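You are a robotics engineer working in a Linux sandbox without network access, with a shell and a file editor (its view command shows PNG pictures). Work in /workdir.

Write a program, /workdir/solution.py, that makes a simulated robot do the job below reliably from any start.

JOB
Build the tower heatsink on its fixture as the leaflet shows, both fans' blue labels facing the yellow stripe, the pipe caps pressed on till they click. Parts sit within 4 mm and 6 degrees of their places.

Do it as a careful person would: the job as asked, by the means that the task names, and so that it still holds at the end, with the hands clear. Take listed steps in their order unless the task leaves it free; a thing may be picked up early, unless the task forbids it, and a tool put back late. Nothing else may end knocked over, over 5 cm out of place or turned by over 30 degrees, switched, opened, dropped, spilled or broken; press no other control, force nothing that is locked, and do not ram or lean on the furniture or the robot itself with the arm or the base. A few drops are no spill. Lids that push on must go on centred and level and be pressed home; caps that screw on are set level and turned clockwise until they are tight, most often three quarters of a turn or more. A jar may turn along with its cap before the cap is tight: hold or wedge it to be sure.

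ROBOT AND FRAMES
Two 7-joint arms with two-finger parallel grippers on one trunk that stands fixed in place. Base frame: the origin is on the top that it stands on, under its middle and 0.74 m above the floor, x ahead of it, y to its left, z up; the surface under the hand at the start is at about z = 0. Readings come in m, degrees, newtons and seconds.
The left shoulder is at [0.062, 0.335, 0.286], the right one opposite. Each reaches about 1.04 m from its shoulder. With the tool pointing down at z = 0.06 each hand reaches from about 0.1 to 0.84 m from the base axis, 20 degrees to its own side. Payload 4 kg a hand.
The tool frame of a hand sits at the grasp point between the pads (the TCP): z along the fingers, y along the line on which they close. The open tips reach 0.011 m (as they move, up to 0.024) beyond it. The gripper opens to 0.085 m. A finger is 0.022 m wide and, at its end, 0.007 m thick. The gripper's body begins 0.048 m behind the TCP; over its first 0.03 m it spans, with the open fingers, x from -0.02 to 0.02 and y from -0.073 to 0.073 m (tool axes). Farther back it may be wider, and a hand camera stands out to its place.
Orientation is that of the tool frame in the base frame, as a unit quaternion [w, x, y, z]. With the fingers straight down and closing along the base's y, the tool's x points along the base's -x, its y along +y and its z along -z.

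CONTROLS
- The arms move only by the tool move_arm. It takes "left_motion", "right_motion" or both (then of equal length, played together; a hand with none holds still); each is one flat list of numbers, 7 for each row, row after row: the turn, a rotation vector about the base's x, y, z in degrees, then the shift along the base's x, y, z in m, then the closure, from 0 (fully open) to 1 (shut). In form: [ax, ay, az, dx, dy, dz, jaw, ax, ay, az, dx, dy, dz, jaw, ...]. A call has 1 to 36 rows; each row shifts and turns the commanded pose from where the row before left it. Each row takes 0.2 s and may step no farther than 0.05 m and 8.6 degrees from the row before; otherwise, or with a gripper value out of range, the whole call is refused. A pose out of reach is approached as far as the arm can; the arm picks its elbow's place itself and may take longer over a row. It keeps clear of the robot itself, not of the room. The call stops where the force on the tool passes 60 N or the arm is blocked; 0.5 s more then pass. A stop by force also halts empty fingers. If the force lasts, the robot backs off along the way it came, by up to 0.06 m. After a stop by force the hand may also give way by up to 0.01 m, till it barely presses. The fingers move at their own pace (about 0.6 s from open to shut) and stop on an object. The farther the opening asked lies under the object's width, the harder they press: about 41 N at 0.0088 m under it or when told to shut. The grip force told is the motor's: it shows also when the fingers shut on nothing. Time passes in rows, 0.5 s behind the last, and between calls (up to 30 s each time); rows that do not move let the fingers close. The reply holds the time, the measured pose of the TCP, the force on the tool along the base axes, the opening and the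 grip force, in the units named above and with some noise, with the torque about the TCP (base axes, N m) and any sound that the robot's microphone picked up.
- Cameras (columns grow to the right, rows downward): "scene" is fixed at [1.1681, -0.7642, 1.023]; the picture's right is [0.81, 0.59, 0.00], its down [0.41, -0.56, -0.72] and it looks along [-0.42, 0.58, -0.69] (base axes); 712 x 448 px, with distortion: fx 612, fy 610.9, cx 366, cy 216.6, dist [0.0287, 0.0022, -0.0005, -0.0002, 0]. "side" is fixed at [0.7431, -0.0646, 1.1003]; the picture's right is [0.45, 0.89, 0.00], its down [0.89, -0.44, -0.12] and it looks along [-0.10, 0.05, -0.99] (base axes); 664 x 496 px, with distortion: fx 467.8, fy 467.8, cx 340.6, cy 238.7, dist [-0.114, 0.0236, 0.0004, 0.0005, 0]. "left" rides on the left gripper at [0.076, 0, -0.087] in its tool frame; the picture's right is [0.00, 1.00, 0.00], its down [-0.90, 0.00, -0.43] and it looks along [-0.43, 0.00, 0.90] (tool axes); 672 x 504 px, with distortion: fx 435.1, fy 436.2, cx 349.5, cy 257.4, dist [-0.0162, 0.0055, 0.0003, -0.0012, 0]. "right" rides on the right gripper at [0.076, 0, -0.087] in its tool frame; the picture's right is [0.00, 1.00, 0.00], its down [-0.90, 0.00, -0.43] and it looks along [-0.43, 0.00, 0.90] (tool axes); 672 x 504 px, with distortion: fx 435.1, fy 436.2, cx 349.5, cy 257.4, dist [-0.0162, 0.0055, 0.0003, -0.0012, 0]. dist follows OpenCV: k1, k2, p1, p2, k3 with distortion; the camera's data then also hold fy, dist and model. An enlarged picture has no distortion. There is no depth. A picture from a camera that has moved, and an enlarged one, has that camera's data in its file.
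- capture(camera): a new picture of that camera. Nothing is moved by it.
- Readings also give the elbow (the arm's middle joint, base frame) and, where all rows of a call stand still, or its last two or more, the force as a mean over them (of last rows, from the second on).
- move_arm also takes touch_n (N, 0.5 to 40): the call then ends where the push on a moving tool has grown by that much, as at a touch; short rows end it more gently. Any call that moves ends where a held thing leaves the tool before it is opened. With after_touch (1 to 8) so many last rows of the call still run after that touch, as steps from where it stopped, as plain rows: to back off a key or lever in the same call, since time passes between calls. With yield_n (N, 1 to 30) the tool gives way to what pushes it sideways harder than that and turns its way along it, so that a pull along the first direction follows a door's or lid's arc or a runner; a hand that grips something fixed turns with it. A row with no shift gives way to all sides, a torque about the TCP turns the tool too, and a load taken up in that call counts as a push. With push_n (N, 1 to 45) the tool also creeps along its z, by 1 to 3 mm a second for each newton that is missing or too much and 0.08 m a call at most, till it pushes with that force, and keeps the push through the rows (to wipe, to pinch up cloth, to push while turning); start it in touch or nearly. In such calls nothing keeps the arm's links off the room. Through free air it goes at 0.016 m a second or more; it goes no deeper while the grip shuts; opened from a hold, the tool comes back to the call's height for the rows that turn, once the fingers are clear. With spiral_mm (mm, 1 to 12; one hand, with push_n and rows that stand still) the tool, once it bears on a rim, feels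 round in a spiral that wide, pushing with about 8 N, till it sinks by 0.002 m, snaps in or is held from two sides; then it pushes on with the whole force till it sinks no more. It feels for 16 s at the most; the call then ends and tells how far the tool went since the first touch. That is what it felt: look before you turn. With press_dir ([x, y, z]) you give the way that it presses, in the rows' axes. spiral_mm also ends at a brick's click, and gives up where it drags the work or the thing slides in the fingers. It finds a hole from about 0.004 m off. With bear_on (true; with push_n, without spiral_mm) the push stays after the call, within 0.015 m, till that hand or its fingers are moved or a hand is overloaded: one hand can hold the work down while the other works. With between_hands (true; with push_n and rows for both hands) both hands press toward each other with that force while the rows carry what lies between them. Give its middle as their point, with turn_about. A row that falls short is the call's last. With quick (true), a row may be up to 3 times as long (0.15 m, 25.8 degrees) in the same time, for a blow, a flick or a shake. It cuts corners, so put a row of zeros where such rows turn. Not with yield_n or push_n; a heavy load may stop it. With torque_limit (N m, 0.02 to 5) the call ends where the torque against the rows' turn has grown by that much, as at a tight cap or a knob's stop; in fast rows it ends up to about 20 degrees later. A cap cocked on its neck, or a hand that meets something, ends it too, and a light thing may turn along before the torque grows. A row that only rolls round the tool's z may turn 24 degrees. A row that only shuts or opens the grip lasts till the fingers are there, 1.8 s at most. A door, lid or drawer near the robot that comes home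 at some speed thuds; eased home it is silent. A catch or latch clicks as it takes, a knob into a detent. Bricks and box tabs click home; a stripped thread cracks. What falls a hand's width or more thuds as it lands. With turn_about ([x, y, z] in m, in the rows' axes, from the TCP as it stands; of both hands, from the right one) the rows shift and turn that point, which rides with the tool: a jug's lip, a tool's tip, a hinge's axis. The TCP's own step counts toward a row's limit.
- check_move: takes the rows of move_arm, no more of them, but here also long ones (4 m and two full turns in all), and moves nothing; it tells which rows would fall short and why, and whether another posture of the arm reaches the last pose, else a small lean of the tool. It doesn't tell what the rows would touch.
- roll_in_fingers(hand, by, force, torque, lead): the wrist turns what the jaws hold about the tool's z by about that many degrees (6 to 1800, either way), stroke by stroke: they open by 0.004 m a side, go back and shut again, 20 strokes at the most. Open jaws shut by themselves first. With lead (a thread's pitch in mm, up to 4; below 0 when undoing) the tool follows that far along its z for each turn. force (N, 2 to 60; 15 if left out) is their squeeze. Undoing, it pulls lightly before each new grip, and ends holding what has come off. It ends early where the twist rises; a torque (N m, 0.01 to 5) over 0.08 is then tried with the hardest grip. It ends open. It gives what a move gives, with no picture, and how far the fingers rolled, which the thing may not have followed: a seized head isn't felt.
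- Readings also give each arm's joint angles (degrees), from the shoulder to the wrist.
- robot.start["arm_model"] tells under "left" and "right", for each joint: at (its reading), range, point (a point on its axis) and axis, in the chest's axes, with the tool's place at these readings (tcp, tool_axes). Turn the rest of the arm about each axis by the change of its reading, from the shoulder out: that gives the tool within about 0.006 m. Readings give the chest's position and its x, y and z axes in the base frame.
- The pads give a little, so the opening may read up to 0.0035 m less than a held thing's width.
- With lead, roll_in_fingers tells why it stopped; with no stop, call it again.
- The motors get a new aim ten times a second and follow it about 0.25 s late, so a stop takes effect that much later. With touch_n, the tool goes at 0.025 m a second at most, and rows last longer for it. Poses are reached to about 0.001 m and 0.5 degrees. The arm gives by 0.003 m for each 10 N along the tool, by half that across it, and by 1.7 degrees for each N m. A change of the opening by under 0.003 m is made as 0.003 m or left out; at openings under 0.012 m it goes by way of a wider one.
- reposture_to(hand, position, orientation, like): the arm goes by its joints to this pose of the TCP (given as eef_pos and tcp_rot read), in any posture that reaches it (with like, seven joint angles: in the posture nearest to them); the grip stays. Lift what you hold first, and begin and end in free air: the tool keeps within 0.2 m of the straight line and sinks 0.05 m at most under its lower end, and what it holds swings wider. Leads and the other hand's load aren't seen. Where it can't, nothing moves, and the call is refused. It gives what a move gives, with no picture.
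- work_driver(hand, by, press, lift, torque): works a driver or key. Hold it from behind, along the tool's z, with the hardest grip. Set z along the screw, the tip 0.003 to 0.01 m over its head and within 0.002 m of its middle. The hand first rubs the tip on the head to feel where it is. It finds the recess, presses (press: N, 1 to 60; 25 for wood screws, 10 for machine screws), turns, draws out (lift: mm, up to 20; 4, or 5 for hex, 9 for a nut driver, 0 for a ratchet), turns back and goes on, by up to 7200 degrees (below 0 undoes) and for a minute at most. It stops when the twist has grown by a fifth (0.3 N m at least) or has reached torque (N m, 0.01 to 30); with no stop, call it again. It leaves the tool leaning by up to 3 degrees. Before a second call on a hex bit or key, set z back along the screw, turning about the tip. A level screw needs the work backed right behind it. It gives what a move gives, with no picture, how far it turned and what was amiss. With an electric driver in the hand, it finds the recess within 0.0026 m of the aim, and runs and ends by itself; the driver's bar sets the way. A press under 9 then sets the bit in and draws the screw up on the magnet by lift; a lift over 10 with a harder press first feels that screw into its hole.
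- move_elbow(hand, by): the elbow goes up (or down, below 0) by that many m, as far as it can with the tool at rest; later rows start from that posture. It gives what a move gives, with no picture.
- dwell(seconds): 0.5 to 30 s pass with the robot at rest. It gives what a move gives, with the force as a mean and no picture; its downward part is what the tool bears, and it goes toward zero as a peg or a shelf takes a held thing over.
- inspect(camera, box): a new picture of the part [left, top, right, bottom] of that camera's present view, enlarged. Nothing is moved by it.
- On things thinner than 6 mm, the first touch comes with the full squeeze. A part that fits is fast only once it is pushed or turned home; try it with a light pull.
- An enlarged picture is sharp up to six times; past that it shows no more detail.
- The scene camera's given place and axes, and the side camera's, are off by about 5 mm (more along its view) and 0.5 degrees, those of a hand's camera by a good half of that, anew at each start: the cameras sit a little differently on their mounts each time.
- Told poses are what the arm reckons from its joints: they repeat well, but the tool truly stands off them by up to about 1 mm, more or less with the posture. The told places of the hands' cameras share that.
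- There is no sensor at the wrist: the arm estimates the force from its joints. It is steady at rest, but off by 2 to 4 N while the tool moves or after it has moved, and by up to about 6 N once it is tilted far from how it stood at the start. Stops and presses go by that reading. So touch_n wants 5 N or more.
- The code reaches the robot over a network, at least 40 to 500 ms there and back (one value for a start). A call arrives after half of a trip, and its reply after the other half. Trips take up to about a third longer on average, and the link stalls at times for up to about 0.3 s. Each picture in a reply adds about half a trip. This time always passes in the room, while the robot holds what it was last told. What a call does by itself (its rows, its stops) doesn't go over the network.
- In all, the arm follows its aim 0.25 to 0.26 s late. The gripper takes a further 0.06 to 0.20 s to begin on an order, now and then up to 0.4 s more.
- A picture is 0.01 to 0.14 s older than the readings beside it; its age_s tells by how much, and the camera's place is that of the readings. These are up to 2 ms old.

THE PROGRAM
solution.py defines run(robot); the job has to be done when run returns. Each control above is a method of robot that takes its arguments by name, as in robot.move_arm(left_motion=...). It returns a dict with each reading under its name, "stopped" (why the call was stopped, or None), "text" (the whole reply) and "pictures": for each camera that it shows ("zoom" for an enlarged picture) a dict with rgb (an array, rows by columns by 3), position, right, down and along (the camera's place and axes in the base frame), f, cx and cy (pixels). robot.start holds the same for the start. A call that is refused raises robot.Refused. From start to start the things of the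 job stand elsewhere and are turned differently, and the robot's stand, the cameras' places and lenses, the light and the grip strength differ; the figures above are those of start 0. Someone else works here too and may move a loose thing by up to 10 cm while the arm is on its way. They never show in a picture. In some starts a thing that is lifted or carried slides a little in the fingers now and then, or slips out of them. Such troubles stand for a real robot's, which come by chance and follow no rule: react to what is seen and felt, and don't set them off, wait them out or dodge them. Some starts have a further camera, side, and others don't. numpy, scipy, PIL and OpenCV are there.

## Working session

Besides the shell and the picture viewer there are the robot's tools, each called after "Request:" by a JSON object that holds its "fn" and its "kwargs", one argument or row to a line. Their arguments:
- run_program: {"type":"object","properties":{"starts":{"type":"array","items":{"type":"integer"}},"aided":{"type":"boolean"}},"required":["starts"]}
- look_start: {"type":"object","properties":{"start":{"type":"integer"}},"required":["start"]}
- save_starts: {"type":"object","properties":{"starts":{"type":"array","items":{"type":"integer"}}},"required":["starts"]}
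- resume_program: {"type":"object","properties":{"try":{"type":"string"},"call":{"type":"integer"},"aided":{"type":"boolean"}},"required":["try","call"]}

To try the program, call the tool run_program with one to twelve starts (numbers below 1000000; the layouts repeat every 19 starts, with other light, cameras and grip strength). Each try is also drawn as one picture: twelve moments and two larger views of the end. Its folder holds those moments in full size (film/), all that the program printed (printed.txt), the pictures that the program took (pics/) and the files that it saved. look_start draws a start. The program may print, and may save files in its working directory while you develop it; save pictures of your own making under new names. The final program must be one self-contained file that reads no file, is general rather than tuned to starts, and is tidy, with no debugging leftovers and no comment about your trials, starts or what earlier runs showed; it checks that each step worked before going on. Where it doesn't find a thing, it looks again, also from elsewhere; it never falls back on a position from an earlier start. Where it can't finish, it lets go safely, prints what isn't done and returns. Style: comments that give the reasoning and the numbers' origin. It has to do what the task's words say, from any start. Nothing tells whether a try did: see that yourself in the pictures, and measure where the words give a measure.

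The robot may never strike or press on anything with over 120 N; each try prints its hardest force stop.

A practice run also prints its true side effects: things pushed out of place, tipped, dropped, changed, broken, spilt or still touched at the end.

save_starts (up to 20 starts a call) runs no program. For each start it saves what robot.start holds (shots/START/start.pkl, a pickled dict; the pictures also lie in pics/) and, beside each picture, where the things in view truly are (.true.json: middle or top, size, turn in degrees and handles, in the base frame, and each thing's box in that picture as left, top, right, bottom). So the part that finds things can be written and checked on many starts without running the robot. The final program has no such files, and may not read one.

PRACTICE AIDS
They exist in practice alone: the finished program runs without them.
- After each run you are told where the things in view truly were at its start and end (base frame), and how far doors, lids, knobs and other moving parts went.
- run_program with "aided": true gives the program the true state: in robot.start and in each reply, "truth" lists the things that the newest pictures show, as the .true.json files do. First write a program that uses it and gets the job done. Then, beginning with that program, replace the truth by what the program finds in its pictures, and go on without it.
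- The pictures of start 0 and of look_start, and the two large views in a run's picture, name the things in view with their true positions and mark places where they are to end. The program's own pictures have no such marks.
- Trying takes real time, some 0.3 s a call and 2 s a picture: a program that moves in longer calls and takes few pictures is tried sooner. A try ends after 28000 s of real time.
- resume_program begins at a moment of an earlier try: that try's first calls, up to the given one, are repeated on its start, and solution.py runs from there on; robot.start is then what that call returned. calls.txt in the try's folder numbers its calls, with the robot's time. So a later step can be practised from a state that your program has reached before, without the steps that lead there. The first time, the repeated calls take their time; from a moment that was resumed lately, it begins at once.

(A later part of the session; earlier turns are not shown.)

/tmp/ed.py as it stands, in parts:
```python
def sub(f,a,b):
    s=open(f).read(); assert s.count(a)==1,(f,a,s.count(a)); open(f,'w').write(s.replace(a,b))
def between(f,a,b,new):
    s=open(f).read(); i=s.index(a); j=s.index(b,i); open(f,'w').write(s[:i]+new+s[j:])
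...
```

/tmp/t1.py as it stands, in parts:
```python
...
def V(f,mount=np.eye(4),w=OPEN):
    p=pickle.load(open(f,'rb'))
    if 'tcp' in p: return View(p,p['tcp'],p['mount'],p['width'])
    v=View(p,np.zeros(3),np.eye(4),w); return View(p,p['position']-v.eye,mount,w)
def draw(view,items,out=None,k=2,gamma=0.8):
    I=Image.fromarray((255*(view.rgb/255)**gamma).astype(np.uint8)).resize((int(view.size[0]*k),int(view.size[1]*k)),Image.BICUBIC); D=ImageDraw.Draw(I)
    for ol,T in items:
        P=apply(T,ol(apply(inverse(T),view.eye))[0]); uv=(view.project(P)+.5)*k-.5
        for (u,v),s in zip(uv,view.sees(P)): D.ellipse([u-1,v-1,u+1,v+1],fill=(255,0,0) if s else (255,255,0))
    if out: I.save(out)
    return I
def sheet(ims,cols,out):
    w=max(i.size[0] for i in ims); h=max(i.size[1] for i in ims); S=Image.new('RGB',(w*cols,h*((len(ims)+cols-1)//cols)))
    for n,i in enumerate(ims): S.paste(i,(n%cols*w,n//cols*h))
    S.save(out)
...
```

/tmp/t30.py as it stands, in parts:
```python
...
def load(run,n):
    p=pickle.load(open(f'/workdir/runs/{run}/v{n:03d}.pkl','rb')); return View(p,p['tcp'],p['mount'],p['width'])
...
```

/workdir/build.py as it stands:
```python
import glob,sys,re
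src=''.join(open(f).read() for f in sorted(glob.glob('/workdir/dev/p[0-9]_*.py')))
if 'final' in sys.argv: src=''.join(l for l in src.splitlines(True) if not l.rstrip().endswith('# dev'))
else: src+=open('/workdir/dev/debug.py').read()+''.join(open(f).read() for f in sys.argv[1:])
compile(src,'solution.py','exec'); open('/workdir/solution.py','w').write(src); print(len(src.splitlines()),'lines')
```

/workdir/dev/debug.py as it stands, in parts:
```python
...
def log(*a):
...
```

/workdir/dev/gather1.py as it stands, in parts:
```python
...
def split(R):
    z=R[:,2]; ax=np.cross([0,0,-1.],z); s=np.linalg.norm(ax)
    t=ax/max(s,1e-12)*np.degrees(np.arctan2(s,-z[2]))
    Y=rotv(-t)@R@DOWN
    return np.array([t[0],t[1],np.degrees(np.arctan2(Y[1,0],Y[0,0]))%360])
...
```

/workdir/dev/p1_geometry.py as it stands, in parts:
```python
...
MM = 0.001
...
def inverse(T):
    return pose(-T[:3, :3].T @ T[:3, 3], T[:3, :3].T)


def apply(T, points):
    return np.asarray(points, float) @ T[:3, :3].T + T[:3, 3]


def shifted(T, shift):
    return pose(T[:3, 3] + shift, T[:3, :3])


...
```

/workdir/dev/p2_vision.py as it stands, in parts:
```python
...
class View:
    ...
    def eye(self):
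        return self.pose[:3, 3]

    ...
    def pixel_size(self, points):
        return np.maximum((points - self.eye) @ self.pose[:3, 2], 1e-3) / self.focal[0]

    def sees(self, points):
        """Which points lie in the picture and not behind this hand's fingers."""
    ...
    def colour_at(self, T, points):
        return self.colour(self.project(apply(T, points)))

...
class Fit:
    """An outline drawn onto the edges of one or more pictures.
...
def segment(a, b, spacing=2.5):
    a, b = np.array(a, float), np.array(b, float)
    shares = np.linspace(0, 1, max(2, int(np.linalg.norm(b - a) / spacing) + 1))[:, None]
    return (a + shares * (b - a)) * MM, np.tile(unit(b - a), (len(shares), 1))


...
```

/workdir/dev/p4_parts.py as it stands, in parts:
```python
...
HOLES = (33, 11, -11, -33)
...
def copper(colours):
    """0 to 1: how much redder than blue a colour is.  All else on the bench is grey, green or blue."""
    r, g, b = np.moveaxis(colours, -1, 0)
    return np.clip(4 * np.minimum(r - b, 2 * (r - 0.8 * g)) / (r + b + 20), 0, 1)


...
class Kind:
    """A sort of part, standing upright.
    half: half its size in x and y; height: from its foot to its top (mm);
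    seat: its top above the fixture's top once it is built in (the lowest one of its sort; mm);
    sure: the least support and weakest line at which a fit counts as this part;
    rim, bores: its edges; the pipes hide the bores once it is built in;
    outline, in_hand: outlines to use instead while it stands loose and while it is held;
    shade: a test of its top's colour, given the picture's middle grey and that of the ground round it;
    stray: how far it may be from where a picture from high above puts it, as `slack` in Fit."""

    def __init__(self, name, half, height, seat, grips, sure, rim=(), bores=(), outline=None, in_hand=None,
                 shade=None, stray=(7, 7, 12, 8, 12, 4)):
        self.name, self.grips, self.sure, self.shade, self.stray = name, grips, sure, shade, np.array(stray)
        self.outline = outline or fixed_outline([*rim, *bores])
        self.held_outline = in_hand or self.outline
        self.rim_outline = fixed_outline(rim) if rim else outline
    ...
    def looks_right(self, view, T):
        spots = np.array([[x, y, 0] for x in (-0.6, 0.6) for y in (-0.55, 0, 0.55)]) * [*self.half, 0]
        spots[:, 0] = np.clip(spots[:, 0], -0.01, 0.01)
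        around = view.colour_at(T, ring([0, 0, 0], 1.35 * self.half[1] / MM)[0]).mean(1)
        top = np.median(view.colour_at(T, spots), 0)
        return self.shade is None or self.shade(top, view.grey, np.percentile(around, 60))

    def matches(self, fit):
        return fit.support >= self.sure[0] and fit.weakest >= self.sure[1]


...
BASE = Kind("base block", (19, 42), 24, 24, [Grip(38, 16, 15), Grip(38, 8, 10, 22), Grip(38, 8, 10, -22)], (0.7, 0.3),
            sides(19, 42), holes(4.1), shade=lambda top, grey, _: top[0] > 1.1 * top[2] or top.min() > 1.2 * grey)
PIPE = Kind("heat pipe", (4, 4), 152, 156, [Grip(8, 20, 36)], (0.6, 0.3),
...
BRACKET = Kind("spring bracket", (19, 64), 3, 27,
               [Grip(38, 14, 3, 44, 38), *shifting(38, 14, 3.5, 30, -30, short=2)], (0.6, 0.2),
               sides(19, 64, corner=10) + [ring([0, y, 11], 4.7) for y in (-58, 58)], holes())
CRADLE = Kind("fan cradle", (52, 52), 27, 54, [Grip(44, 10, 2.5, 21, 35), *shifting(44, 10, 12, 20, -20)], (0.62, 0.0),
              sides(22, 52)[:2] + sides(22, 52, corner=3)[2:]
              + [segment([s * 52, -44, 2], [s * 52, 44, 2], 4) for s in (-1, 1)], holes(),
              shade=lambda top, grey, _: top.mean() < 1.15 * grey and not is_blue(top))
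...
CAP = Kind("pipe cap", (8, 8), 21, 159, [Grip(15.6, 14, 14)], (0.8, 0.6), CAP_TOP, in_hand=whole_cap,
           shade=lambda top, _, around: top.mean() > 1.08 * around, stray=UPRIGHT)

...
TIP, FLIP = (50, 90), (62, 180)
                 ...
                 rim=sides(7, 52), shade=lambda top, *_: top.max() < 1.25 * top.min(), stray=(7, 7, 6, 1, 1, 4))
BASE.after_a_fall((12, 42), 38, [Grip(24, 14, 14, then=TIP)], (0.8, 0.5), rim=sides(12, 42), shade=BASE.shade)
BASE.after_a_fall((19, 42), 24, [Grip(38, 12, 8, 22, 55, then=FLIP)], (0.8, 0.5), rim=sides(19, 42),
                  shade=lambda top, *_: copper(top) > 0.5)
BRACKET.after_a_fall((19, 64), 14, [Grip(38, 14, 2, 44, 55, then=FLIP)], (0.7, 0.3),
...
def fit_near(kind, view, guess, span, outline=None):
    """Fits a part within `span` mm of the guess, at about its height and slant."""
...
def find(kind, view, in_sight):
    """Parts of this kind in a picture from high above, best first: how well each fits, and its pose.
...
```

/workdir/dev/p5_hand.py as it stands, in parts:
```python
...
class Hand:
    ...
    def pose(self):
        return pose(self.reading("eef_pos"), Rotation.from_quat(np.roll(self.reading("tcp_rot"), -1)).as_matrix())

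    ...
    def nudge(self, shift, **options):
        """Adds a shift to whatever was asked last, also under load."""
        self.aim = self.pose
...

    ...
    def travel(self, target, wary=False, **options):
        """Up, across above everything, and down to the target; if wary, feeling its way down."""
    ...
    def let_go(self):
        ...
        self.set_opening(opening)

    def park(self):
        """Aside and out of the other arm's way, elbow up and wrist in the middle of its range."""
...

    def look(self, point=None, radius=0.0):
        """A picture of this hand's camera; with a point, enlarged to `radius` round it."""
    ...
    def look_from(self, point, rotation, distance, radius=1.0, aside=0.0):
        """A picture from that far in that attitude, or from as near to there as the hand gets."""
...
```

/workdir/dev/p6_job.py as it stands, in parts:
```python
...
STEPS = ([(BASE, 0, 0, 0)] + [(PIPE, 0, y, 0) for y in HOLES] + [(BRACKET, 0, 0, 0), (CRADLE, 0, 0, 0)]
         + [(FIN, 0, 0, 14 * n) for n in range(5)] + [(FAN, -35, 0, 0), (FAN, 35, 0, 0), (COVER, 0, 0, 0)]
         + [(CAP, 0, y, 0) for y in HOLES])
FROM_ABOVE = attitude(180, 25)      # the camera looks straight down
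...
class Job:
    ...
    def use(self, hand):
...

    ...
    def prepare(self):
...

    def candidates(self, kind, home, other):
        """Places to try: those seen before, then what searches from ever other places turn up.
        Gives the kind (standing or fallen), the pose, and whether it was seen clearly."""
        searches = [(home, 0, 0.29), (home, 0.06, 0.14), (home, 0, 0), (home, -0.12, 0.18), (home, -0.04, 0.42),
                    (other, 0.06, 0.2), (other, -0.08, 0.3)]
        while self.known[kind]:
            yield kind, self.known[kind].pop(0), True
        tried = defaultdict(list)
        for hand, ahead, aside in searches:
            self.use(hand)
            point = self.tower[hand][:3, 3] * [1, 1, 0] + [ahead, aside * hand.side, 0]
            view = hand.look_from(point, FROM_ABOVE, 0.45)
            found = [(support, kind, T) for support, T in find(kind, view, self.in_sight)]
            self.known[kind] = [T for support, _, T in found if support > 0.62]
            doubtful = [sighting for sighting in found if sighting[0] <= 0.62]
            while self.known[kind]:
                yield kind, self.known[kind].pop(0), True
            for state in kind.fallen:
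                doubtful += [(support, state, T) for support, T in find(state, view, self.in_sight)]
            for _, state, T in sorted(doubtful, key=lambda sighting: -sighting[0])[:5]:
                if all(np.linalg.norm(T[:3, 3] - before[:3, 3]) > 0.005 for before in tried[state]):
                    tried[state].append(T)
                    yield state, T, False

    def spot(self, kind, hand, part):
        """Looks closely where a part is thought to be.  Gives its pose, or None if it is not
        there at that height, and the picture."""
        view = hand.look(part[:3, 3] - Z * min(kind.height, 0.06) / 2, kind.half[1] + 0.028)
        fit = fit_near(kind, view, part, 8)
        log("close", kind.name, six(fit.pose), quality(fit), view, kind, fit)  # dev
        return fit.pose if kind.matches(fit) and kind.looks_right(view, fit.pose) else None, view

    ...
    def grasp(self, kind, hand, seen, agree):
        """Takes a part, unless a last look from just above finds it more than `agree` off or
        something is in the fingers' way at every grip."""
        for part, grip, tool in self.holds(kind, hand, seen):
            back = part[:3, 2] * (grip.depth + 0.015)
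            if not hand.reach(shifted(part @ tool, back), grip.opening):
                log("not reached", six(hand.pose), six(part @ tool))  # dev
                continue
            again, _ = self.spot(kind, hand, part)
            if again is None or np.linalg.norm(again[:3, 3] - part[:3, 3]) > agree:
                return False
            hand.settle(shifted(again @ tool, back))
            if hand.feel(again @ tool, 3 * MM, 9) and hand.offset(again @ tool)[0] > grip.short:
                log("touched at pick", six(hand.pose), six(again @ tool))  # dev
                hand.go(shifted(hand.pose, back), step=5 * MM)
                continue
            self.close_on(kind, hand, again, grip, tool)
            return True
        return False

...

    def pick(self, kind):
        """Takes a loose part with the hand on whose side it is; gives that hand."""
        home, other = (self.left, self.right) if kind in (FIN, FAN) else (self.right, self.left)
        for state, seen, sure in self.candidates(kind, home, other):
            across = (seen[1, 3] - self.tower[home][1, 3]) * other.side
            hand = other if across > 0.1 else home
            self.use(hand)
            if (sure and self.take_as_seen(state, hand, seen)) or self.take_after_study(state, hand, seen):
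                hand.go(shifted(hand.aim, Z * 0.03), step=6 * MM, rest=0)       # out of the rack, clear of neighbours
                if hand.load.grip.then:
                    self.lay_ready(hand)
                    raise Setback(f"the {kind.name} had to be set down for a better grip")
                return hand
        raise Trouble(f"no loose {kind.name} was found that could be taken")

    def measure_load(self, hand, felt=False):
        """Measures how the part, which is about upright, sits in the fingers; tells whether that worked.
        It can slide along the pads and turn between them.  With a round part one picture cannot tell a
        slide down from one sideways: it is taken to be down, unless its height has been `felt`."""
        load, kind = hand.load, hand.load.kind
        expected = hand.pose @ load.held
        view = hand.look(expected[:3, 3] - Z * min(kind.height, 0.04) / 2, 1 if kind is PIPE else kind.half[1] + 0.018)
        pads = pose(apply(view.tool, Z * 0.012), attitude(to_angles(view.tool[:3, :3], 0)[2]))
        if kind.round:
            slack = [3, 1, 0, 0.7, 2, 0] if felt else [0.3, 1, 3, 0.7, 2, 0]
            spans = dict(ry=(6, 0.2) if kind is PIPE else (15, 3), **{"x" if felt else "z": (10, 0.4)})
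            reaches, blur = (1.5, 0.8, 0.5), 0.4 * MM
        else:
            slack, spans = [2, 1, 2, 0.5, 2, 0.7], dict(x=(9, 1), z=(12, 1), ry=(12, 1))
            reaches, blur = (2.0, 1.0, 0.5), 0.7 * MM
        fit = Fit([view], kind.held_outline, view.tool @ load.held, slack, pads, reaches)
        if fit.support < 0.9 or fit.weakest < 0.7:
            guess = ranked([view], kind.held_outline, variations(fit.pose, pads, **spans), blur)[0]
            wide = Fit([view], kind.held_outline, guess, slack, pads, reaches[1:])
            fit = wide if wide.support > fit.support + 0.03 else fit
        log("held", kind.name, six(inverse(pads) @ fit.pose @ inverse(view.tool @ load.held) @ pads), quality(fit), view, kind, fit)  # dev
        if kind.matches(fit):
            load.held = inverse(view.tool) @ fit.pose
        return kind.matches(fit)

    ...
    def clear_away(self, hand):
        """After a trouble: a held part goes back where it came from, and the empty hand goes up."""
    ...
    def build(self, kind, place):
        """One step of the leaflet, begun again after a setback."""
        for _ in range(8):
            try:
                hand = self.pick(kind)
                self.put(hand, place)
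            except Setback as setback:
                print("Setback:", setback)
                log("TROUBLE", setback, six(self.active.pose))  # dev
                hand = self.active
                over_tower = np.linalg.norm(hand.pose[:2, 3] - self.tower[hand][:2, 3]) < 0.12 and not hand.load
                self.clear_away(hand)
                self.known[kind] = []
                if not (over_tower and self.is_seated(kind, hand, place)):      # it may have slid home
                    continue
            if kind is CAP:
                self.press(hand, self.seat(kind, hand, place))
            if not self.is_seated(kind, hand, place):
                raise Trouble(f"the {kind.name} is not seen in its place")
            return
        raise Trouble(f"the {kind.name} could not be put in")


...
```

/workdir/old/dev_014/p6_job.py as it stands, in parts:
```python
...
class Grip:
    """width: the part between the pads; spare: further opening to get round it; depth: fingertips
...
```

```bash
cd /workdir && cp -r dev old/dev_034 && python3 - <<'E'
exec(open('/tmp/ed.py').read())
sub(P,'[segment([s * 52, -44, 2], [s * 52, 44, 2], 4) for s in (-1, 1)]','[segment([s * 52, -44, 3], [s * 52, 44, 3], 4) for s in (-1, 1)]')
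sub(P,'''    def matches(self, fit):
        return fit.support >= self.sure[0] and fit.weakest >= self.sure[1]
''','''    def matches(self, fit, share=1.0):
        return fit.support >= share * self.sure[0] and fit.weakest >= share * self.sure[1]
''')
sub(P,'[Grip(24, 14, 14, then=TIP)], (0.8, 0.5)','[Grip(24, 14, 14, then=TIP)], (0.7, 0.5)')
sub(J,'''    def spot(self, kind, hand, part):
        """Looks closely where a part is thought to be.  Gives its pose, or None if it is not
        there at that height, and the picture."""
        view = hand.look(part[:3, 3] - Z * min(kind.height, 0.06) / 2, kind.half[1] + 0.028)
        fit = fit_near(kind, view, part, 8)
''','''    def spot(self, kind, hand, part, share=1.0):
        """Looks closely where a part is thought to be.  Gives its pose, or None if it is not there at
        that height, and the picture.  A share of the usual fit will do where the fingers hide much."""
        view = hand.look(part[:3, 3] - Z * min(kind.height, 0.06) / 2, kind.half[1] + 0.028)
        fit = fit_near(kind, view, part, 8)
        if kind.half[0] > 0.015 and fit.support < 0.85:         # a corner may rest on a neighbour
            tilted = Fit([view], kind.outline, fit.pose, [3, 3, 3, 5, 5, 3], reaches=(3.0, 2.0, 1.0, 0.5))
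            fit = tilted if tilted.support > fit.support + 0.1 else fit
''')
sub(J,'return fit.pose if kind.matches(fit) and kind.looks_right(view, fit.pose) else None, view','return fit.pose if kind.matches(fit, share) and kind.looks_right(view, fit.pose) else None, view')
sub(J,'again, _ = self.spot(kind, hand, part)','again, _ = self.spot(kind, hand, part, 0.8)')
sub(J,'slack, spans = [2, 1, 2, 0.5, 2, 0.7], dict','slack, spans = [2, 1, 2, 2 if kind is CRADLE else 0.5, 2, 0.7], dict')
between(J,'    def candidates(self, kind, home, other):','    def spot(self','''    def candidates(self, kind, home, other, lost):
        """Places to try: those seen before, then what searches from ever other places turn up, beginning
        where a part was `lost`.  Gives the kind (standing or fallen), the pose, and whether it was seen clearly."""
        while self.known[kind]:
            yield kind, self.known[kind].pop(0), True
        searches = [(home, 0, 0.29), (home, 0.06, 0.14), (home, 0, 0), (home, -0.12, 0.18), (home, -0.04, 0.42),
                    (other, 0.06, 0.2), (other, -0.08, 0.3)]
        searches = [(hand, self.tower[hand][:3, 3] + [ahead, aside * hand.side, 0]) for hand, ahead, aside in searches]
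        tried = defaultdict(list)
        for hand, point in [(self.active, lost)] * (lost is not None) + searches:
            def doubt(sighting):
                return (point is lost) * np.linalg.norm(sighting[2][:2, 3] - point[:2]) - sighting[0]

            self.use(hand)
            view = hand.look_from(point * [1, 1, 0], FROM_ABOVE, 0.45)
            found = sorted(((support, kind, T) for support, T in find(kind, view, self.in_sight)), key=doubt)
            self.known[kind] = [T for support, _, T in found if support > 0.62]
            doubtful = [sighting for sighting in found if sighting[0] <= 0.62]
            while self.known[kind]:
                yield kind, self.known[kind].pop(0), True
            for state in kind.fallen:
                doubtful += [(support, state, T) for support, T in find(state, view, self.in_sight)]
            for _, state, T in sorted(doubtful, key=doubt)[:5]:
                if all(np.linalg.norm(T[:3, 3] - before[:3, 3]) > 0.005 for before in tried[state]):
                    tried[state].append(T)
                    yield state, T, False

''')
sub(J,'def pick(self, kind):','def pick(self, kind, lost):')
sub(J,'in self.candidates(kind, home, other):','in self.candidates(kind, home, other, lost):')
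sub(J,'''        for _ in range(8):
            try:
                hand = self.pick(kind)
''','''        lost = None
        for _ in range(8):
            try:
                hand = self.pick(kind, lost)
''')
sub(J,'''                hand = self.active
                over_tower = np.linalg.norm(hand.pose[:2, 3] - self.tower[hand][:2, 3]) < 0.12 and not hand.load
                self.clear_away(hand)
''','''                hand = self.active
                lost = (hand.load.origin if hand.load else hand.pose)[:3, 3]
                over_tower = np.linalg.norm(lost[:2] - self.tower[hand][:2, 3]) < 0.12 and not hand.load
                self.clear_away(hand)
''')
E
cat /tmp/ed.py; grep -n "def spot" -B3 dev/p6_job.py; python3 build.py
```

```text
def sub(f,a,b):
    s=open(f).read(); assert s.count(a)==1,(f,a,s.count(a)); open(f,'w').write(s.replace(a,b))
def between(f,a,b,new):
    s=open(f).read(); i=s.index(a); j=s.index(b,i); open(f,'w').write(s[:i]+new+s[j:])
J='/workdir/dev/p6_job.py'; H='/workdir/dev/p5_hand.py'; P='/workdir/dev/p4_parts.py'; G='/workdir/dev/p1_geometry.py'; W='/workdir/dev/p2_vision.py'
120-                    tried[state].append(T)
121-                    yield state, T, False
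122-
123:    def spot(self, kind, hand, part, share=1.0):
1480 lines
```

```bash
cd /workdir && cat > dev/flip.py <<'E'

def upset(job, kind, grip):
    grips, kind.grips = kind.grips, [grip]
    lay = Job.lay_ready
    def lay2(self, hand):
        hand.load.kind = copy.copy(kind); lay(self, hand)
    Job.lay_ready = lay2
    try:
        job.pick(kind, None)
    except Setback as s:
        log("DROP upset", kind.name, s); job.clear_away(job.active); job.known[kind] = []
    kind.grips, Job.lay_ready = grips, lay

def run(robot):
    job = Job(robot); job.prepare()
    odd = int(abs(robot.start["left_eef_pos"][0]) * 1e4) % 2
    for kind, *place in STEPS[:6]:
        log("----", kind.name, place, job.active.reply["time"], job)
        try:
            if kind is BASE:
                upset(job, BASE, Grip(38, 14, 10, then=(68, 90)) if odd else Grip(38, 12, 8, 22, 55, then=FLIP))
            if kind is BRACKET:
                upset(job, BRACKET, Grip(38, 14, 2, 44, 55, then=FLIP))
            job.build(kind, np.array(place) * MM)
        except Trouble as t:
            log("FAILED", t); print("FAILED", job.done, t); break
        job.done += 1
    job.clear_away(job.active); job.active.park()
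E
python3 build.py dev/flip.py; python3 - <<'E'
import pickle,glob
for f in sorted(glob.glob('/workdir/shots/*/start.pkl')):
    print(f.split('/')[-2], int(abs(pickle.load(open(f,'rb'))['left_eef_pos'][0])*1e4)%2,end='; ')
E
```

```text
1508 lines
0 1; 1 1; 10 1; 11 0; 12 1; 13 1; 14 0; 15 1; 16 0; 17 1; 18 0; 2 0; 3 1; 4 1; 5 1; 6 1; 7 1; 8 1; 9 0; 
```

Request:
{"fn": "run_program", "kwargs": {
  "starts": [3,9]
}}

```text
start 3: the program ran to its end; ended at 1010 s after 402 calls; force stops 0; side effects: none; picture: runs/039_start3/film.png
truly, at the start (base frame, m): base block middle [0.635, -0.195, 0.018], turned 90.0 degrees; spring bracket middle [0.56, -0.195, 0.021], turned 90.0 degrees; fan cradle middle [0.445, -0.19, 0.021], turned 90.0 degrees; tower fan middle [0.62, 0.35, 0.046], turned 90.0 degrees; tower fan middle [0.535, 0.35, 0.046], turned 90.0 degrees; fin pack middle [0.631, 0.19, 0.013], turned 90.0 degrees; fin pack middle [0.557, 0.19, 0.013], turned 90.0 degrees; fin pack middle [0.483, 0.19, 0.013], turned 90.0 degrees; fin pack middle [0.409, 0.19, 0.013], turned 90.0 degrees; fin pack middle [0.435, 0.35, 0.013], turned 90.0 degrees; top cover middle [0.46, -0.35, 0.015], turned 90.0 degrees; short heat pipe middle [0.57, -0.41, 0.082], turned 90.0 degrees; short heat pipe middle [0.57, -0.37, 0.082], turned 90.0 degrees; short heat pipe middle [0.57, -0.33, 0.082], turned 90.0 degrees; short heat pipe middle [0.57, -0.29, 0.082], turned 90.0 degrees; pipe cap middle [0.635, -0.41, 0.017], turned 90.0 degrees
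truly, at the end (base frame, m): base block middle [0.55, 0.001, 0.03], turned 90.0 degrees; spring bracket middle [0.55, 0.0, 0.049], turned 90.0 degrees; fan cradle middle [0.44, -0.19, 0.021], turned 89.0 degrees; tower fan middle [0.62, 0.35, 0.046], turned 90.0 degrees; tower fan middle [0.535, 0.35, 0.046], turned 90.0 degrees; fin pack middle [0.631, 0.19, 0.013], turned 90.0 degrees; fin pack middle [0.557, 0.19, 0.013], turned 90.0 degrees; fin pack middle [0.483, 0.19, 0.013], turned 90.0 degrees; fin pack middle [0.409, 0.19, 0.013], turned 90.0 degrees; fin pack middle [0.435, 0.35, 0.013], turned 90.0 degrees; top cover middle [0.456, -0.35, 0.015], turned 90.0 degrees; short heat pipe middle [0.55, -0.01, 0.098], turned 90.0 degrees; short heat pipe middle [0.55, -0.032, 0.098], turned 90.0 degrees; short heat pipe middle [0.55, 0.034, 0.098], turned 90.0 degrees; short heat pipe middle [0.55, 0.012, 0.098], turned 90.0 degrees; pipe cap middle [0.631, -0.409, 0.017], turned 90.0 degrees
Setback: the spring bracket had to be set down for a better grip
Setback: the spring bracket had to be set down for a better grip

start 9: the program ran to its end; ended at 1170 s after 402 calls; force stops 0; side effects: none; picture: runs/039_start9/film.png
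truly, at the start (base frame, m): base block middle [0.585, -0.195, 0.018], turned 90.0 degrees; spring bracket middle [0.51, -0.195, 0.021], turned 90.0 degrees; fan cradle middle [0.395, -0.19, 0.021], turned 90.0 degrees; tower fan middle [0.57, 0.35, 0.046], turned 90.0 degrees; tower fan middle [0.485, 0.35, 0.046], turned 90.0 degrees; fin pack middle [0.581, 0.19, 0.013], turned 90.0 degrees; fin pack middle [0.507, 0.19, 0.013], turned 90.0 degrees; fin pack middle [0.433, 0.19, 0.013], turned 90.0 degrees; fin pack middle [0.359, 0.19, 0.013], turned 90.0 degrees; fin pack middle [0.385, 0.35, 0.013], turned 90.0 degrees; top cover middle [0.41, -0.35, 0.015], turned 90.0 degrees; short heat pipe middle [0.52, -0.41, 0.082], turned 90.0 degrees; short heat pipe middle [0.52, -0.37, 0.082], turned 90.0 degrees; short heat pipe middle [0.52, -0.33, 0.082], turned 90.0 degrees; short heat pipe middle [0.52, -0.29, 0.082], turned 90.0 degrees; pipe cap middle [0.585, -0.41, 0.017], turned 90.0 degrees
truly, at the end (base frame, m): base block middle [0.354, -0.016, 0.012], turned 90.0 degrees; spring bracket middle [0.509, -0.194, 0.021], turned 90.0 degrees; fan cradle middle [0.394, -0.19, 0.021], turned 90.0 degrees; tower fan middle [0.57, 0.35, 0.046], turned 90.0 degrees; tower fan middle [0.485, 0.35, 0.046], turned 90.0 degrees; fin pack middle [0.581, 0.19, 0.013], turned 90.0 degrees; fin pack middle [0.507, 0.19, 0.013], turned 90.0 degrees; fin pack middle [0.433, 0.19, 0.013], turned 90.0 degrees; fin pack middle [0.359, 0.19, 0.013], turned 90.0 degrees; fin pack middle [0.385, 0.35, 0.013], turned 90.0 degrees; top cover middle [0.409, -0.35, 0.015], turned 90.0 degrees; short heat pipe middle [0.519, -0.409, 0.082], turned 90.0 degrees; short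 heat pipe middle [0.519, -0.369, 0.082], turned 90.0 degrees; short heat pipe middle [0.519, -0.329, 0.082], turned 90.0 degrees; short heat pipe middle [0.516, -0.286, 0.082], turned 101.0 degrees; pipe cap middle [0.584, -0.409, 0.017], turned 90.0 degrees
FAILED 0 no loose base block was found that could be taken
```

```bash
cd /workdir && for r in 039_start3 039_start9; do echo == $r; grep -v "^ends\|^press\|^survey" runs/$r/log.txt | awk '/DROP/{p=1} p' | sed 's/  */ /g; s/\[ /[/g; s/ q \[[^]]*\]//; s/ d \[[^]]*\]//' | awk '!/ mv /{print; next} /stopped|out of/{print}' | cut -c1-170 | grep -v "q 0\.[0-4]\|heat pipe\|^entry\|^seat " | head -50; done
```

```text
== 039_start3
DROP upset base block the right hand met something on its way down
 mv r 178.6 [636. -196.1 42.2] F [0.2 -0.9 -0.8] w 37.9 {'touch_n': 6} ["stopped in row 20 (right hand): the force on the tool changed by as much as was asked; the comman
close base block [635.9 -195.4 29.4 0. 0. 0.7] q 1.00/1.00 #18
close base block [636.2 -195.8 29.4 0. 0. 0.7] q 1.00/1.00 #19
held base block [-0.1 0.2 0.4 -0. -0. 0.2] q 0.97/0.90 #20
 mv r 228.3 [549.5 0.1 50.4] F [0.5 -0.5 -2. ] w 37.9 {'touch_n': 6} ["stopped in row 7 (right hand): the force on the tool changed by as much as was asked; the commanded
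seated base block [-0.3 0.3 0.3 -0.1 0. -0.1] q 0.97/1.00 #21
 mv r 274.6 [549.5 33.8 162.5] F [-0.4 0.7 1.7] w 7.9 {'touch_n': 6} ["stopped in row 11 (right hand): the force on the tool changed by as much as was asked; the commande
 mv r 312.1 [549.8 11.4 162.4] F [0.1 -1.7 2.2] w 7.9 {'touch_n': 6} ["stopped in row 13 (right hand): the force on the tool changed by as much as was asked; the commande
 mv r 350.7 [549.5 -10.7 162.8] F [0.7 -1.1 1.4] w 7.9 {'touch_n': 6} ["stopped in row 13 (right hand): the force on the tool changed by as much as was asked; the command
 mv r 387.8 [549.8 -32.2 161.9] F [1.1 -0.7 3.3] w 7.9 {'touch_n': 6} ["stopped in row 12 (right hand): the force on the tool changed by as much as was asked; the command
---- spring bracket [0, 0, 0] 392.3
close spring bracket [559.7 -194.4 16.3 -0. -0. 0.1] q 0.94/0.92 #40
close spring bracket [559.9 -194.6 16.5 -0. -0. 0.1] q 0.90/0.67 #41
 mv r 447.2 [404. -40.1 113.5] F [0.5 -2. 3.5] w 38.4 {'touch_n': 6} ["stopped in row 17 (right hand): the force on the tool changed by as much as was asked; the commande
DROP upset spring bracket the spring bracket had to be set down for a better grip
askew spring bracket True [456. -349.6 20.4 -0. -0. -0. ] 3 [456.2 -349.8 23.5 -0.1 -6.2 0.1] q 0.57/0.00 #45
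askew spring bracket True [436.8 -186.7 20.1 0. -0. 177.5] 3 [439.8 -190.2 32.5 -1. -0.1 177.8] q 0.52/0.02 #48
askew spring bracket False [407.5 -38.6 16.1 -0.1 0. 176.6] 3 [405.2 -38.3 12.7 0. 0.1 176.5] q 0.81/0.12 #61
askew spring bracket True [409.2 -39.4 19.6 -0.1 0. 176.4] 3 [405.4 -38.2 13.1 -0.2 0.1 176.5] q 0.88/0.71 #64
close spring bracket [405.3 -37.7 13. 0. -0.1 -3.4] q 1.00/1.00 #65
 mv r 697.1 [403.9 -46.5 106.8] F [1.5 -2.6 3.1] w 37.9 {'touch_n': 6} ["stopped in row 19 (right hand): the force on the tool changed by as much as was asked; the comman
TROUBLE the spring bracket had to be set down for a better grip [403.5 -82. 125.9 -89.2 89.6 53.5]
askew spring bracket True [403.4 -84.6 20.1 -0. 0. -1.6] 3 [403.7 -61.5 2.4 -0.1 -0.2 -0.6] q 0.61/0.12 #73
askew spring bracket False [404.2 -40.7 16.9 -0. -0. -1. ] 3 [404. -39.5 2.1 -0.1 0.2 -0.5] q 0.88/0.75 #76
close spring bracket [403.6 -39.3 2.2 -0. 0.2 -0.5] q 0.91/0.75 #77
 mv r 821.3 [404.1 -96.7 23. ] F [1. -1. 4.4] w 52.0 {'touch_n': 9} ["stopped in row 6 (right hand): the force on the tool changed by as much as was asked; the commanded 
touched at pick [404.1 -96.7 23. -105.6 -105.1 -36.4] [403.2 -97.6 17.7 -105.9 -104.9 -36.2]
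close spring bracket [403.8 -39.8 2.4 0.3 0.1 179.5] q 0.87/0.50 #78
 mv r 848.7 [405. 18.6 23.1] F [-0.4 0. 1. ] w 52.0 {'touch_n': 9} ["stopped in row 6 (right hand): the force on the tool changed by as much as was asked; the commanded p
touched at pick [405. 18.6 23.1 104.6 -105.9 35.9] [404.4 18.6 17.8 104.8 -105.6 36. ]
close spring bracket [403.8 -39.4 2.3 0. 0.2 -0.6] q 0.81/0.42 #79
 mv r 892.2 [495. -60.3 40.8] F [1.4 0.2 2.6] w 37.9 {'touch_n': 6} ["stopped in row 19 (right hand): the force on the tool changed by as much as was asked; the commanded
TROUBLE the spring bracket had to be set down for a better grip [494.9 -60.3 80.2 127.2 127.4 0. ]
askew spring bracket False [495.5 -60.8 18.2 0. 0. -0. ] 3 [495. -61.1 20.4 0.1 0.1 -0. ] q 0.86/0.75 #86
close spring bracket [494.9 -60.8 20.3 0. 0.1 0.1] q 0.90/0.75 #87
held spring bracket [0.6 -0. 0. 0.1 0.5 -1. ] q 0.85/0.62 #88
 mv r 995.3 [549.9 -58.7 59.4] F [0.6 0.4 3.4] w 37.9 {'touch_n': 6} ["stopped in row 11 (right hand): the force on the tool changed by as much as was asked; the commande
seated spring bracket [0.2 0. 0. -0. 0.2 0. ] q 0.70/0.64 #89
== 039_start9
DROP upset base block the base block had to be set down for a better grip
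askew base block False [509.5 -174.9 30. 0. 0. -0.4] 3 [508.6 -172.4 17.3 -0.1 0.2 -0.2] q 0.50/0.33 #25
askew base block True [543.7 -48.7 44.1 -0. 0. -0.1] 3 [545.5 -36.5 17.9 0.1 0.1 -0.2] q 0.50/0.00 #40
askew base block True [522.4 -370.7 43.9 0. 0. -0.2] 3 [521.7 -382.3 27.6 -0.2 -1.2 -0.1] q 0.50/0.15 #47
askew base block True [499.3 187.6 44. -0. -0. -0.4] 3 [497.4 180.8 19.8 -0.1 0.5 0. ] q 0.52/0.11 #60
askew base block True [516.9 173.1 44.1 0. -0. 0. ] 3 [517.4 180.8 20.1 0.2 -0.1 -0. ] q 0.55/0.22 #66
askew base block True [568.7 187.5 44. 0. 0. 0.2] 3 [571.3 180.7 20.1 0.7 -0.8 -0.2] q 0.53/0.22 #69
askew base block True [511.1 -372.6 43.9 0. 0. -0.4] 3 [515.7 -382.3 28. 0.1 -0.4 -0.2] q 0.50/0.27 #76
askew base block False [509.1 -200.2 29.9 -0. 0. 0.1] 3 [508.7 -193.9 16.9 -0.1 0.3 -0.2] q 0.50/0.00 #93
askew base block True [572.3 199.1 44. 0. 0. -0.2] 3 [571.3 200.9 19.2 0.4 0.7 -0. ] q 0.53/0.11 #118
askew base block True [432.6 199. 43.9 0. 0. -0.1] 3 [423.4 200.8 20.2 -0.1 -0.1 0.1] q 0.52/0.11 #121
askew base block True [355.9 3.7 29.8 0. 0. 178.7] 3 [354.3 -16.1 24. 0.4 0.1 179.8] q 1.00/1.00 #125
close base block [354.4 -16.4 24.3 -0. 0.3 -0.1] q 1.00/1.00 #126
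askew base block True [424.4 189.9 44. 0. -0. -0.2] 3 [423.6 180.6 19.9 -0. 0.4 0. ] q 0.52/0.12 #129
askew base block True [354.5 204.6 44. -0. -0. 0.1] 3 [349.5 200.9 20.1 0.4 0. -0.1] q 0.53/0.11 #135
FAILED no loose base block was found that could be taken
```

```bash
cd /workdir && cat > /tmp/t33.py <<'E'
exec(open('/tmp/t1.py').read())
T=pose(np.array([354.4,-16.4,24.3])*MM); k=BASE.fallen[1]; ims=[]
for f in sorted(glob.glob('/workdir/runs/039_start9/v*.pkl'))[17:]:
    v=V(f)
    if v.sees(apply(T,[[0,.04,0],[0,-.04,0]])).all() and v.pixel_size(T[:3,3])>0:
        spots=np.array([[x,y,0] for x in (-0.6,0.6) for y in (-0.55,0,0.55)])*[*k.half,0]; spots[:,0]=np.clip(spots[:,0],-.01,.01)
        c=np.median(v.colour_at(T,spots),0); print(f[-8:],c,round(float(copper(c)),2),np.round(v.eye*1e3))
        if f[-7:-4] in('125','126') or v.eye[2]>0.43 and len(ims)<1: ims.append(draw(v,[(k.outline,T)],k=0.9))
sheet(ims,3,'/tmp/m.png')
E
python3 /tmp/t33.py
```

```text
v041.pkl [227.93 223.21 192.07] 0.33 [ 563. -139.  453.]
v057.pkl [219.11 211.81 177.94] 0.39 [504.   2. 453.]
v073.pkl [230.8  234.1  231.39] 0.0 [ 384. -178.  452.]
v123.pkl [238.99 175.55 127.96] 1.0 [355. 127. 327.]
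v124.pkl [237.12 207.87 163.67] 0.7 [479.   4. 327.]
v125.pkl [247.92 252.04 233.54] 0.11 [ 356. -121.  327.]
v126.pkl [224.66 226.51 205.24] 0.17 [356. -87. 168.]
```

View /tmp/m.png

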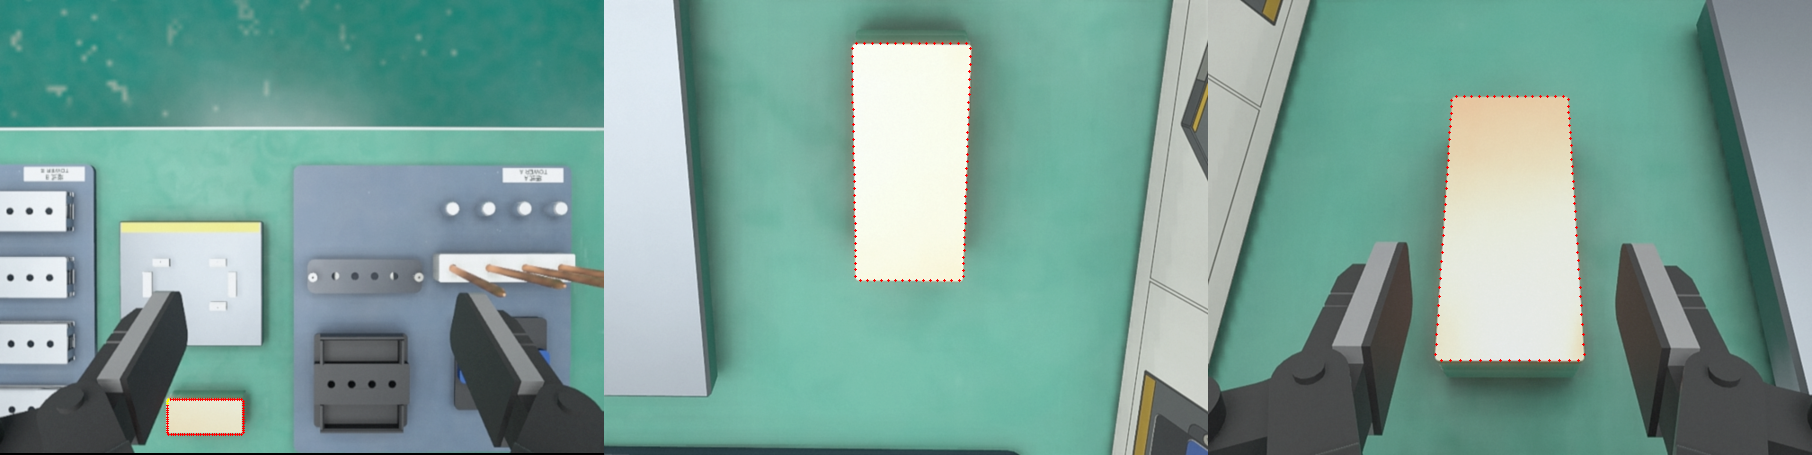

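```bash
cd /workdir && python3 - <<'E'
exec(open('/tmp/ed.py').read())
sub(P,'''    shade: a test of its top's colour, given the picture's middle grey and that of the ground round it;''',
'''    shade: a test of its top's colour, given the greys of the picture, of the ground round it and of its holes;''')
sub(P,'''        return self.shade is None or self.shade(top, view.grey, np.percentile(around, 60))''',
'''        inside = view.colour_at(T, np.outer(HOLES, Y) * MM).mean()
        return self.shade is None or self.shade(top, view.grey, np.percentile(around, 60), inside)''')
s=open(P).read().replace('lambda top, grey, _:','lambda top, grey, *_:').replace('lambda top, _, around:','lambda top, grey, around, _:'); open(P,'w').write(s)
sub(P,'shade=lambda top, *_: copper(top) > 0.5)','shade=lambda top, grey, _, inside: min(top.mean(), inside) > max(grey, 0.8 * top.mean()))')
sub('/workdir/dev/flip.py','''    Job.lay_ready = lay2
''','''    Job.lay_ready = lay2
    down = Job.set_down
    def down2(self, hand, place):
        hand.travel(shifted(place, Z * 0.035) @ inverse(hand.load.held), wary=True); hand.let_go(); hand.nudge(Z * 0.05)
    if grip.then[1] == 90: Job.set_down = down2
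''')
sub('/workdir/dev/flip.py','kind.grips, Job.lay_ready = grips, lay','kind.grips, Job.lay_ready, Job.set_down = grips, lay, down')
sub('/workdir/dev/flip.py','STEPS[:6]','STEPS[:1]')
sub('/workdir/dev/flip.py','(68, 90)','(72, 90)')
E
grep -n "shade=" dev/p4_parts.py | cut -c1-220; python3 build.py dev/flip.py
```

```text
125:                 shade=None, stray=(7, 7, 12, 8, 12, 4)):
160:            sides(19, 42), holes(4.1), shade=lambda top, grey, *_: top[0] > 1.1 * top[2] or top.min() > 1.2 * grey)
169:              shade=lambda top, grey, *_: top.mean() < 1.15 * grey and not is_blue(top))
171:           sides(22, 52), holes(4.3), shade=lambda top, grey, *_: top.mean() > 0.95 * grey and not is_blue(top))
173:           shade=lambda top, grey, *_: top.mean() < 1.4 * grey and not is_blue(top))
175:             sides(18, 50, corner=8), holes(), shade=lambda top, *_: is_blue(top))
177:           shade=lambda top, grey, around, _: top.mean() > 1.08 * around, stray=UPRIGHT)
186:    pose(Y * 0.0105, turn(X * -90)), cap_side, rim=sides(7.8, 10.5), shade=CAP.shade, stray=(6, 6, 10, 4, 0, 10))
197:                 rim=sides(7, 52), shade=lambda top, *_: top.max() < 1.25 * top.min(), stray=(7, 7, 6, 1, 1, 4))
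198:BASE.after_a_fall((12, 42), 38, [Grip(24, 14, 14, then=TIP)], (0.7, 0.5), rim=sides(12, 42), shade=BASE.shade)
200:                  shade=lambda top, grey, _, inside: min(top.mean(), inside) > max(grey, 0.8 * top.mean()))
204:                   rim=sides(52, 52, corner=7)[2:] + sides(50.5, 46, 6)[:2], bores=holes(), shade=CRADLE.shade)
1513 lines
```

Request:
{"fn": "run_program", "kwargs": {
  "starts": [3,9,4]
}}

```text
start 3: the program ran to its end; ended at 236 s after 95 calls; force stops 0; side effects: none; picture: runs/040_start3/film.png
truly, at the start (base frame, m): base block middle [0.635, -0.195, 0.018], turned 90.0 degrees; spring bracket middle [0.56, -0.195, 0.021], turned 90.0 degrees; fan cradle middle [0.445, -0.19, 0.021], turned 90.0 degrees; tower fan middle [0.62, 0.35, 0.046], turned 90.0 degrees; tower fan middle [0.535, 0.35, 0.046], turned 90.0 degrees; fin pack middle [0.631, 0.19, 0.013], turned 90.0 degrees; fin pack middle [0.557, 0.19, 0.013], turned 90.0 degrees; fin pack middle [0.483, 0.19, 0.013], turned 90.0 degrees; fin pack middle [0.409, 0.19, 0.013], turned 90.0 degrees; fin pack middle [0.435, 0.35, 0.013], turned 90.0 degrees; top cover middle [0.46, -0.35, 0.015], turned 90.0 degrees; short heat pipe middle [0.57, -0.41, 0.082], turned 90.0 degrees; short heat pipe middle [0.57, -0.37, 0.082], turned 90.0 degrees; short heat pipe middle [0.57, -0.33, 0.082], turned 90.0 degrees; short heat pipe middle [0.57, -0.29, 0.082], turned 90.0 degrees; pipe cap middle [0.635, -0.41, 0.017], turned 90.0 degrees
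truly, at the end (base frame, m): base block middle [0.55, 0.0, 0.03], turned 90.0 degrees; spring bracket middle [0.56, -0.195, 0.021], turned 90.0 degrees; fan cradle middle [0.443, -0.191, 0.021], turned 86.0 degrees; tower fan middle [0.62, 0.35, 0.046], turned 90.0 degrees; tower fan middle [0.535, 0.35, 0.046], turned 90.0 degrees; fin pack middle [0.631, 0.19, 0.013], turned 90.0 degrees; fin pack middle [0.557, 0.19, 0.013], turned 90.0 degrees; fin pack middle [0.483, 0.19, 0.013], turned 90.0 degrees; fin pack middle [0.409, 0.19, 0.013], turned 90.0 degrees; fin pack middle [0.435, 0.35, 0.013], turned 90.0 degrees; top cover middle [0.46, -0.35, 0.015], turned 90.0 degrees; short heat pipe middle [0.57, -0.41, 0.082], turned 90.0 degrees; short heat pipe middle [0.57, -0.37, 0.082], turned 90.0 degrees; short heat pipe middle [0.57, -0.33, 0.082], turned 90.0 degrees; short heat pipe middle [0.57, -0.29, 0.082], turned 90.0 degrees; pipe cap middle [0.635, -0.41, 0.017], turned 90.0 degrees

start 9: the program ran to its end; ended at 1654 s after 551 calls; force stops 0; side effects: none; picture: runs/040_start9/film.png
truly, at the start (base frame, m): base block middle [0.585, -0.195, 0.018], turned 90.0 degrees; spring bracket middle [0.51, -0.195, 0.021], turned 90.0 degrees; fan cradle middle [0.395, -0.19, 0.021], turned 90.0 degrees; tower fan middle [0.57, 0.35, 0.046], turned 90.0 degrees; tower fan middle [0.485, 0.35, 0.046], turned 90.0 degrees; fin pack middle [0.581, 0.19, 0.013], turned 90.0 degrees; fin pack middle [0.507, 0.19, 0.013], turned 90.0 degrees; fin pack middle [0.433, 0.19, 0.013], turned 90.0 degrees; fin pack middle [0.359, 0.19, 0.013], turned 90.0 degrees; fin pack middle [0.385, 0.35, 0.013], turned 90.0 degrees;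 top cover middle [0.41, -0.35, 0.015], turned 90.0 degrees; short heat pipe middle [0.52, -0.41, 0.082], turned 90.0 degrees; short heat pipe middle [0.52, -0.37, 0.082], turned 90.0 degrees; short heat pipe middle [0.52, -0.33, 0.082], turned 90.0 degrees; short heat pipe middle [0.52, -0.29, 0.082], turned 90.0 degrees; pipe cap middle [0.585, -0.41, 0.017], turned 90.0 degrees
truly, at the end (base frame, m): base block middle [0.354, -0.027, 0.012], turned 90.0 degrees; spring bracket middle [0.51, -0.195, 0.021], turned 90.0 degrees; fan cradle middle [0.394, -0.19, 0.021], turned 89.0 degrees; tower fan middle [0.57, 0.35, 0.046], turned 90.0 degrees; tower fan middle [0.485, 0.35, 0.046], turned 90.0 degrees; fin pack middle [0.581, 0.19, 0.013], turned 90.0 degrees; fin pack middle [0.507, 0.19, 0.013], turned 90.0 degrees; fin pack middle [0.433, 0.19, 0.013], turned 90.0 degrees; fin pack middle [0.359, 0.19, 0.013], turned 90.0 degrees; fin pack middle [0.385, 0.35, 0.013], turned 90.0 degrees; top cover middle [0.41, -0.35, 0.015], turned 90.0 degrees; short heat pipe middle [0.52, -0.41, 0.082], turned 90.0 degrees; short heat pipe middle [0.52, -0.37, 0.082], turned 90.0 degrees; short heat pipe middle [0.52, -0.33, 0.082], turned 90.0 degrees; short heat pipe middle [0.517, -0.287, 0.082], turned 101.0 degrees; pipe cap middle [0.585, -0.41, 0.017], turned 90.0 degrees
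Setback: the base block had to be set down for a better grip
FAILED 0 no loose base block was found that could be taken

start 4: the program ran to its end; ended at 245 s after 95 calls; force stops 0; side effects: none; picture: runs/040_start4/film.png
truly, at the start (base frame, m): base block middle [0.635, -0.195, 0.018], turned 90.0 degrees; spring bracket middle [0.56, -0.195, 0.021], turned 90.0 degrees; fan cradle middle [0.445, -0.19, 0.021], turned 90.0 degrees; tower fan middle [0.623, 0.372, 0.046], turned 88.0 degrees; tower fan middle [0.538, 0.374, 0.046], turned 88.0 degrees; fin pack middle [0.63, 0.212, 0.013], turned 88.0 degrees; fin pack middle [0.556, 0.214, 0.013], turned 88.0 degrees; fin pack middle [0.482, 0.216, 0.013], turned 88.0 degrees; fin pack middle [0.408, 0.218, 0.013], turned 88.0 degrees; fin pack middle [0.438, 0.377, 0.013], turned 88.0 degrees; top cover middle [0.46, -0.35, 0.015], turned 90.0 degrees; short heat pipe middle [0.57, -0.41, 0.082], turned 90.0 degrees; short heat pipe middle [0.57, -0.37, 0.082], turned 90.0 degrees; short heat pipe middle [0.57, -0.33, 0.082], turned 90.0 degrees; short heat pipe middle [0.57, -0.29, 0.082], turned 90.0 degrees; pipe cap middle [0.635, -0.41, 0.017], turned 90.0 degrees
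truly, at the end (base frame, m): base block middle [0.55, 0.0, 0.03], turned 90.0 degrees; spring bracket middle [0.56, -0.195, 0.021], turned 90.0 degrees; fan cradle middle [0.443, -0.191, 0.021], turned 87.0 degrees; tower fan middle [0.623, 0.372, 0.046], turned 88.0 degrees; tower fan middle [0.538, 0.374, 0.046], turned 88.0 degrees; fin pack middle [0.63, 0.212, 0.013], turned 88.0 degrees; fin pack middle [0.556, 0.214, 0.013], turned 88.0 degrees; fin pack middle [0.482, 0.216, 0.013], turned 88.0 degrees; fin pack middle [0.408, 0.218, 0.013], turned 88.0 degrees; fin pack middle [0.438, 0.377, 0.013], turned 88.0 degrees; top cover middle [0.46, -0.35, 0.015], turned 90.0 degrees; short heat pipe middle [0.57, -0.41, 0.082], turned 90.0 degrees; short heat pipe middle [0.57, -0.37, 0.082], turned 90.0 degrees; short heat pipe middle [0.57, -0.33, 0.082], turned 90.0 degrees; short heat pipe middle [0.57, -0.29, 0.082], turned 90.0 degrees; pipe cap middle [0.635, -0.41, 0.017], turned 90.0 degrees
```

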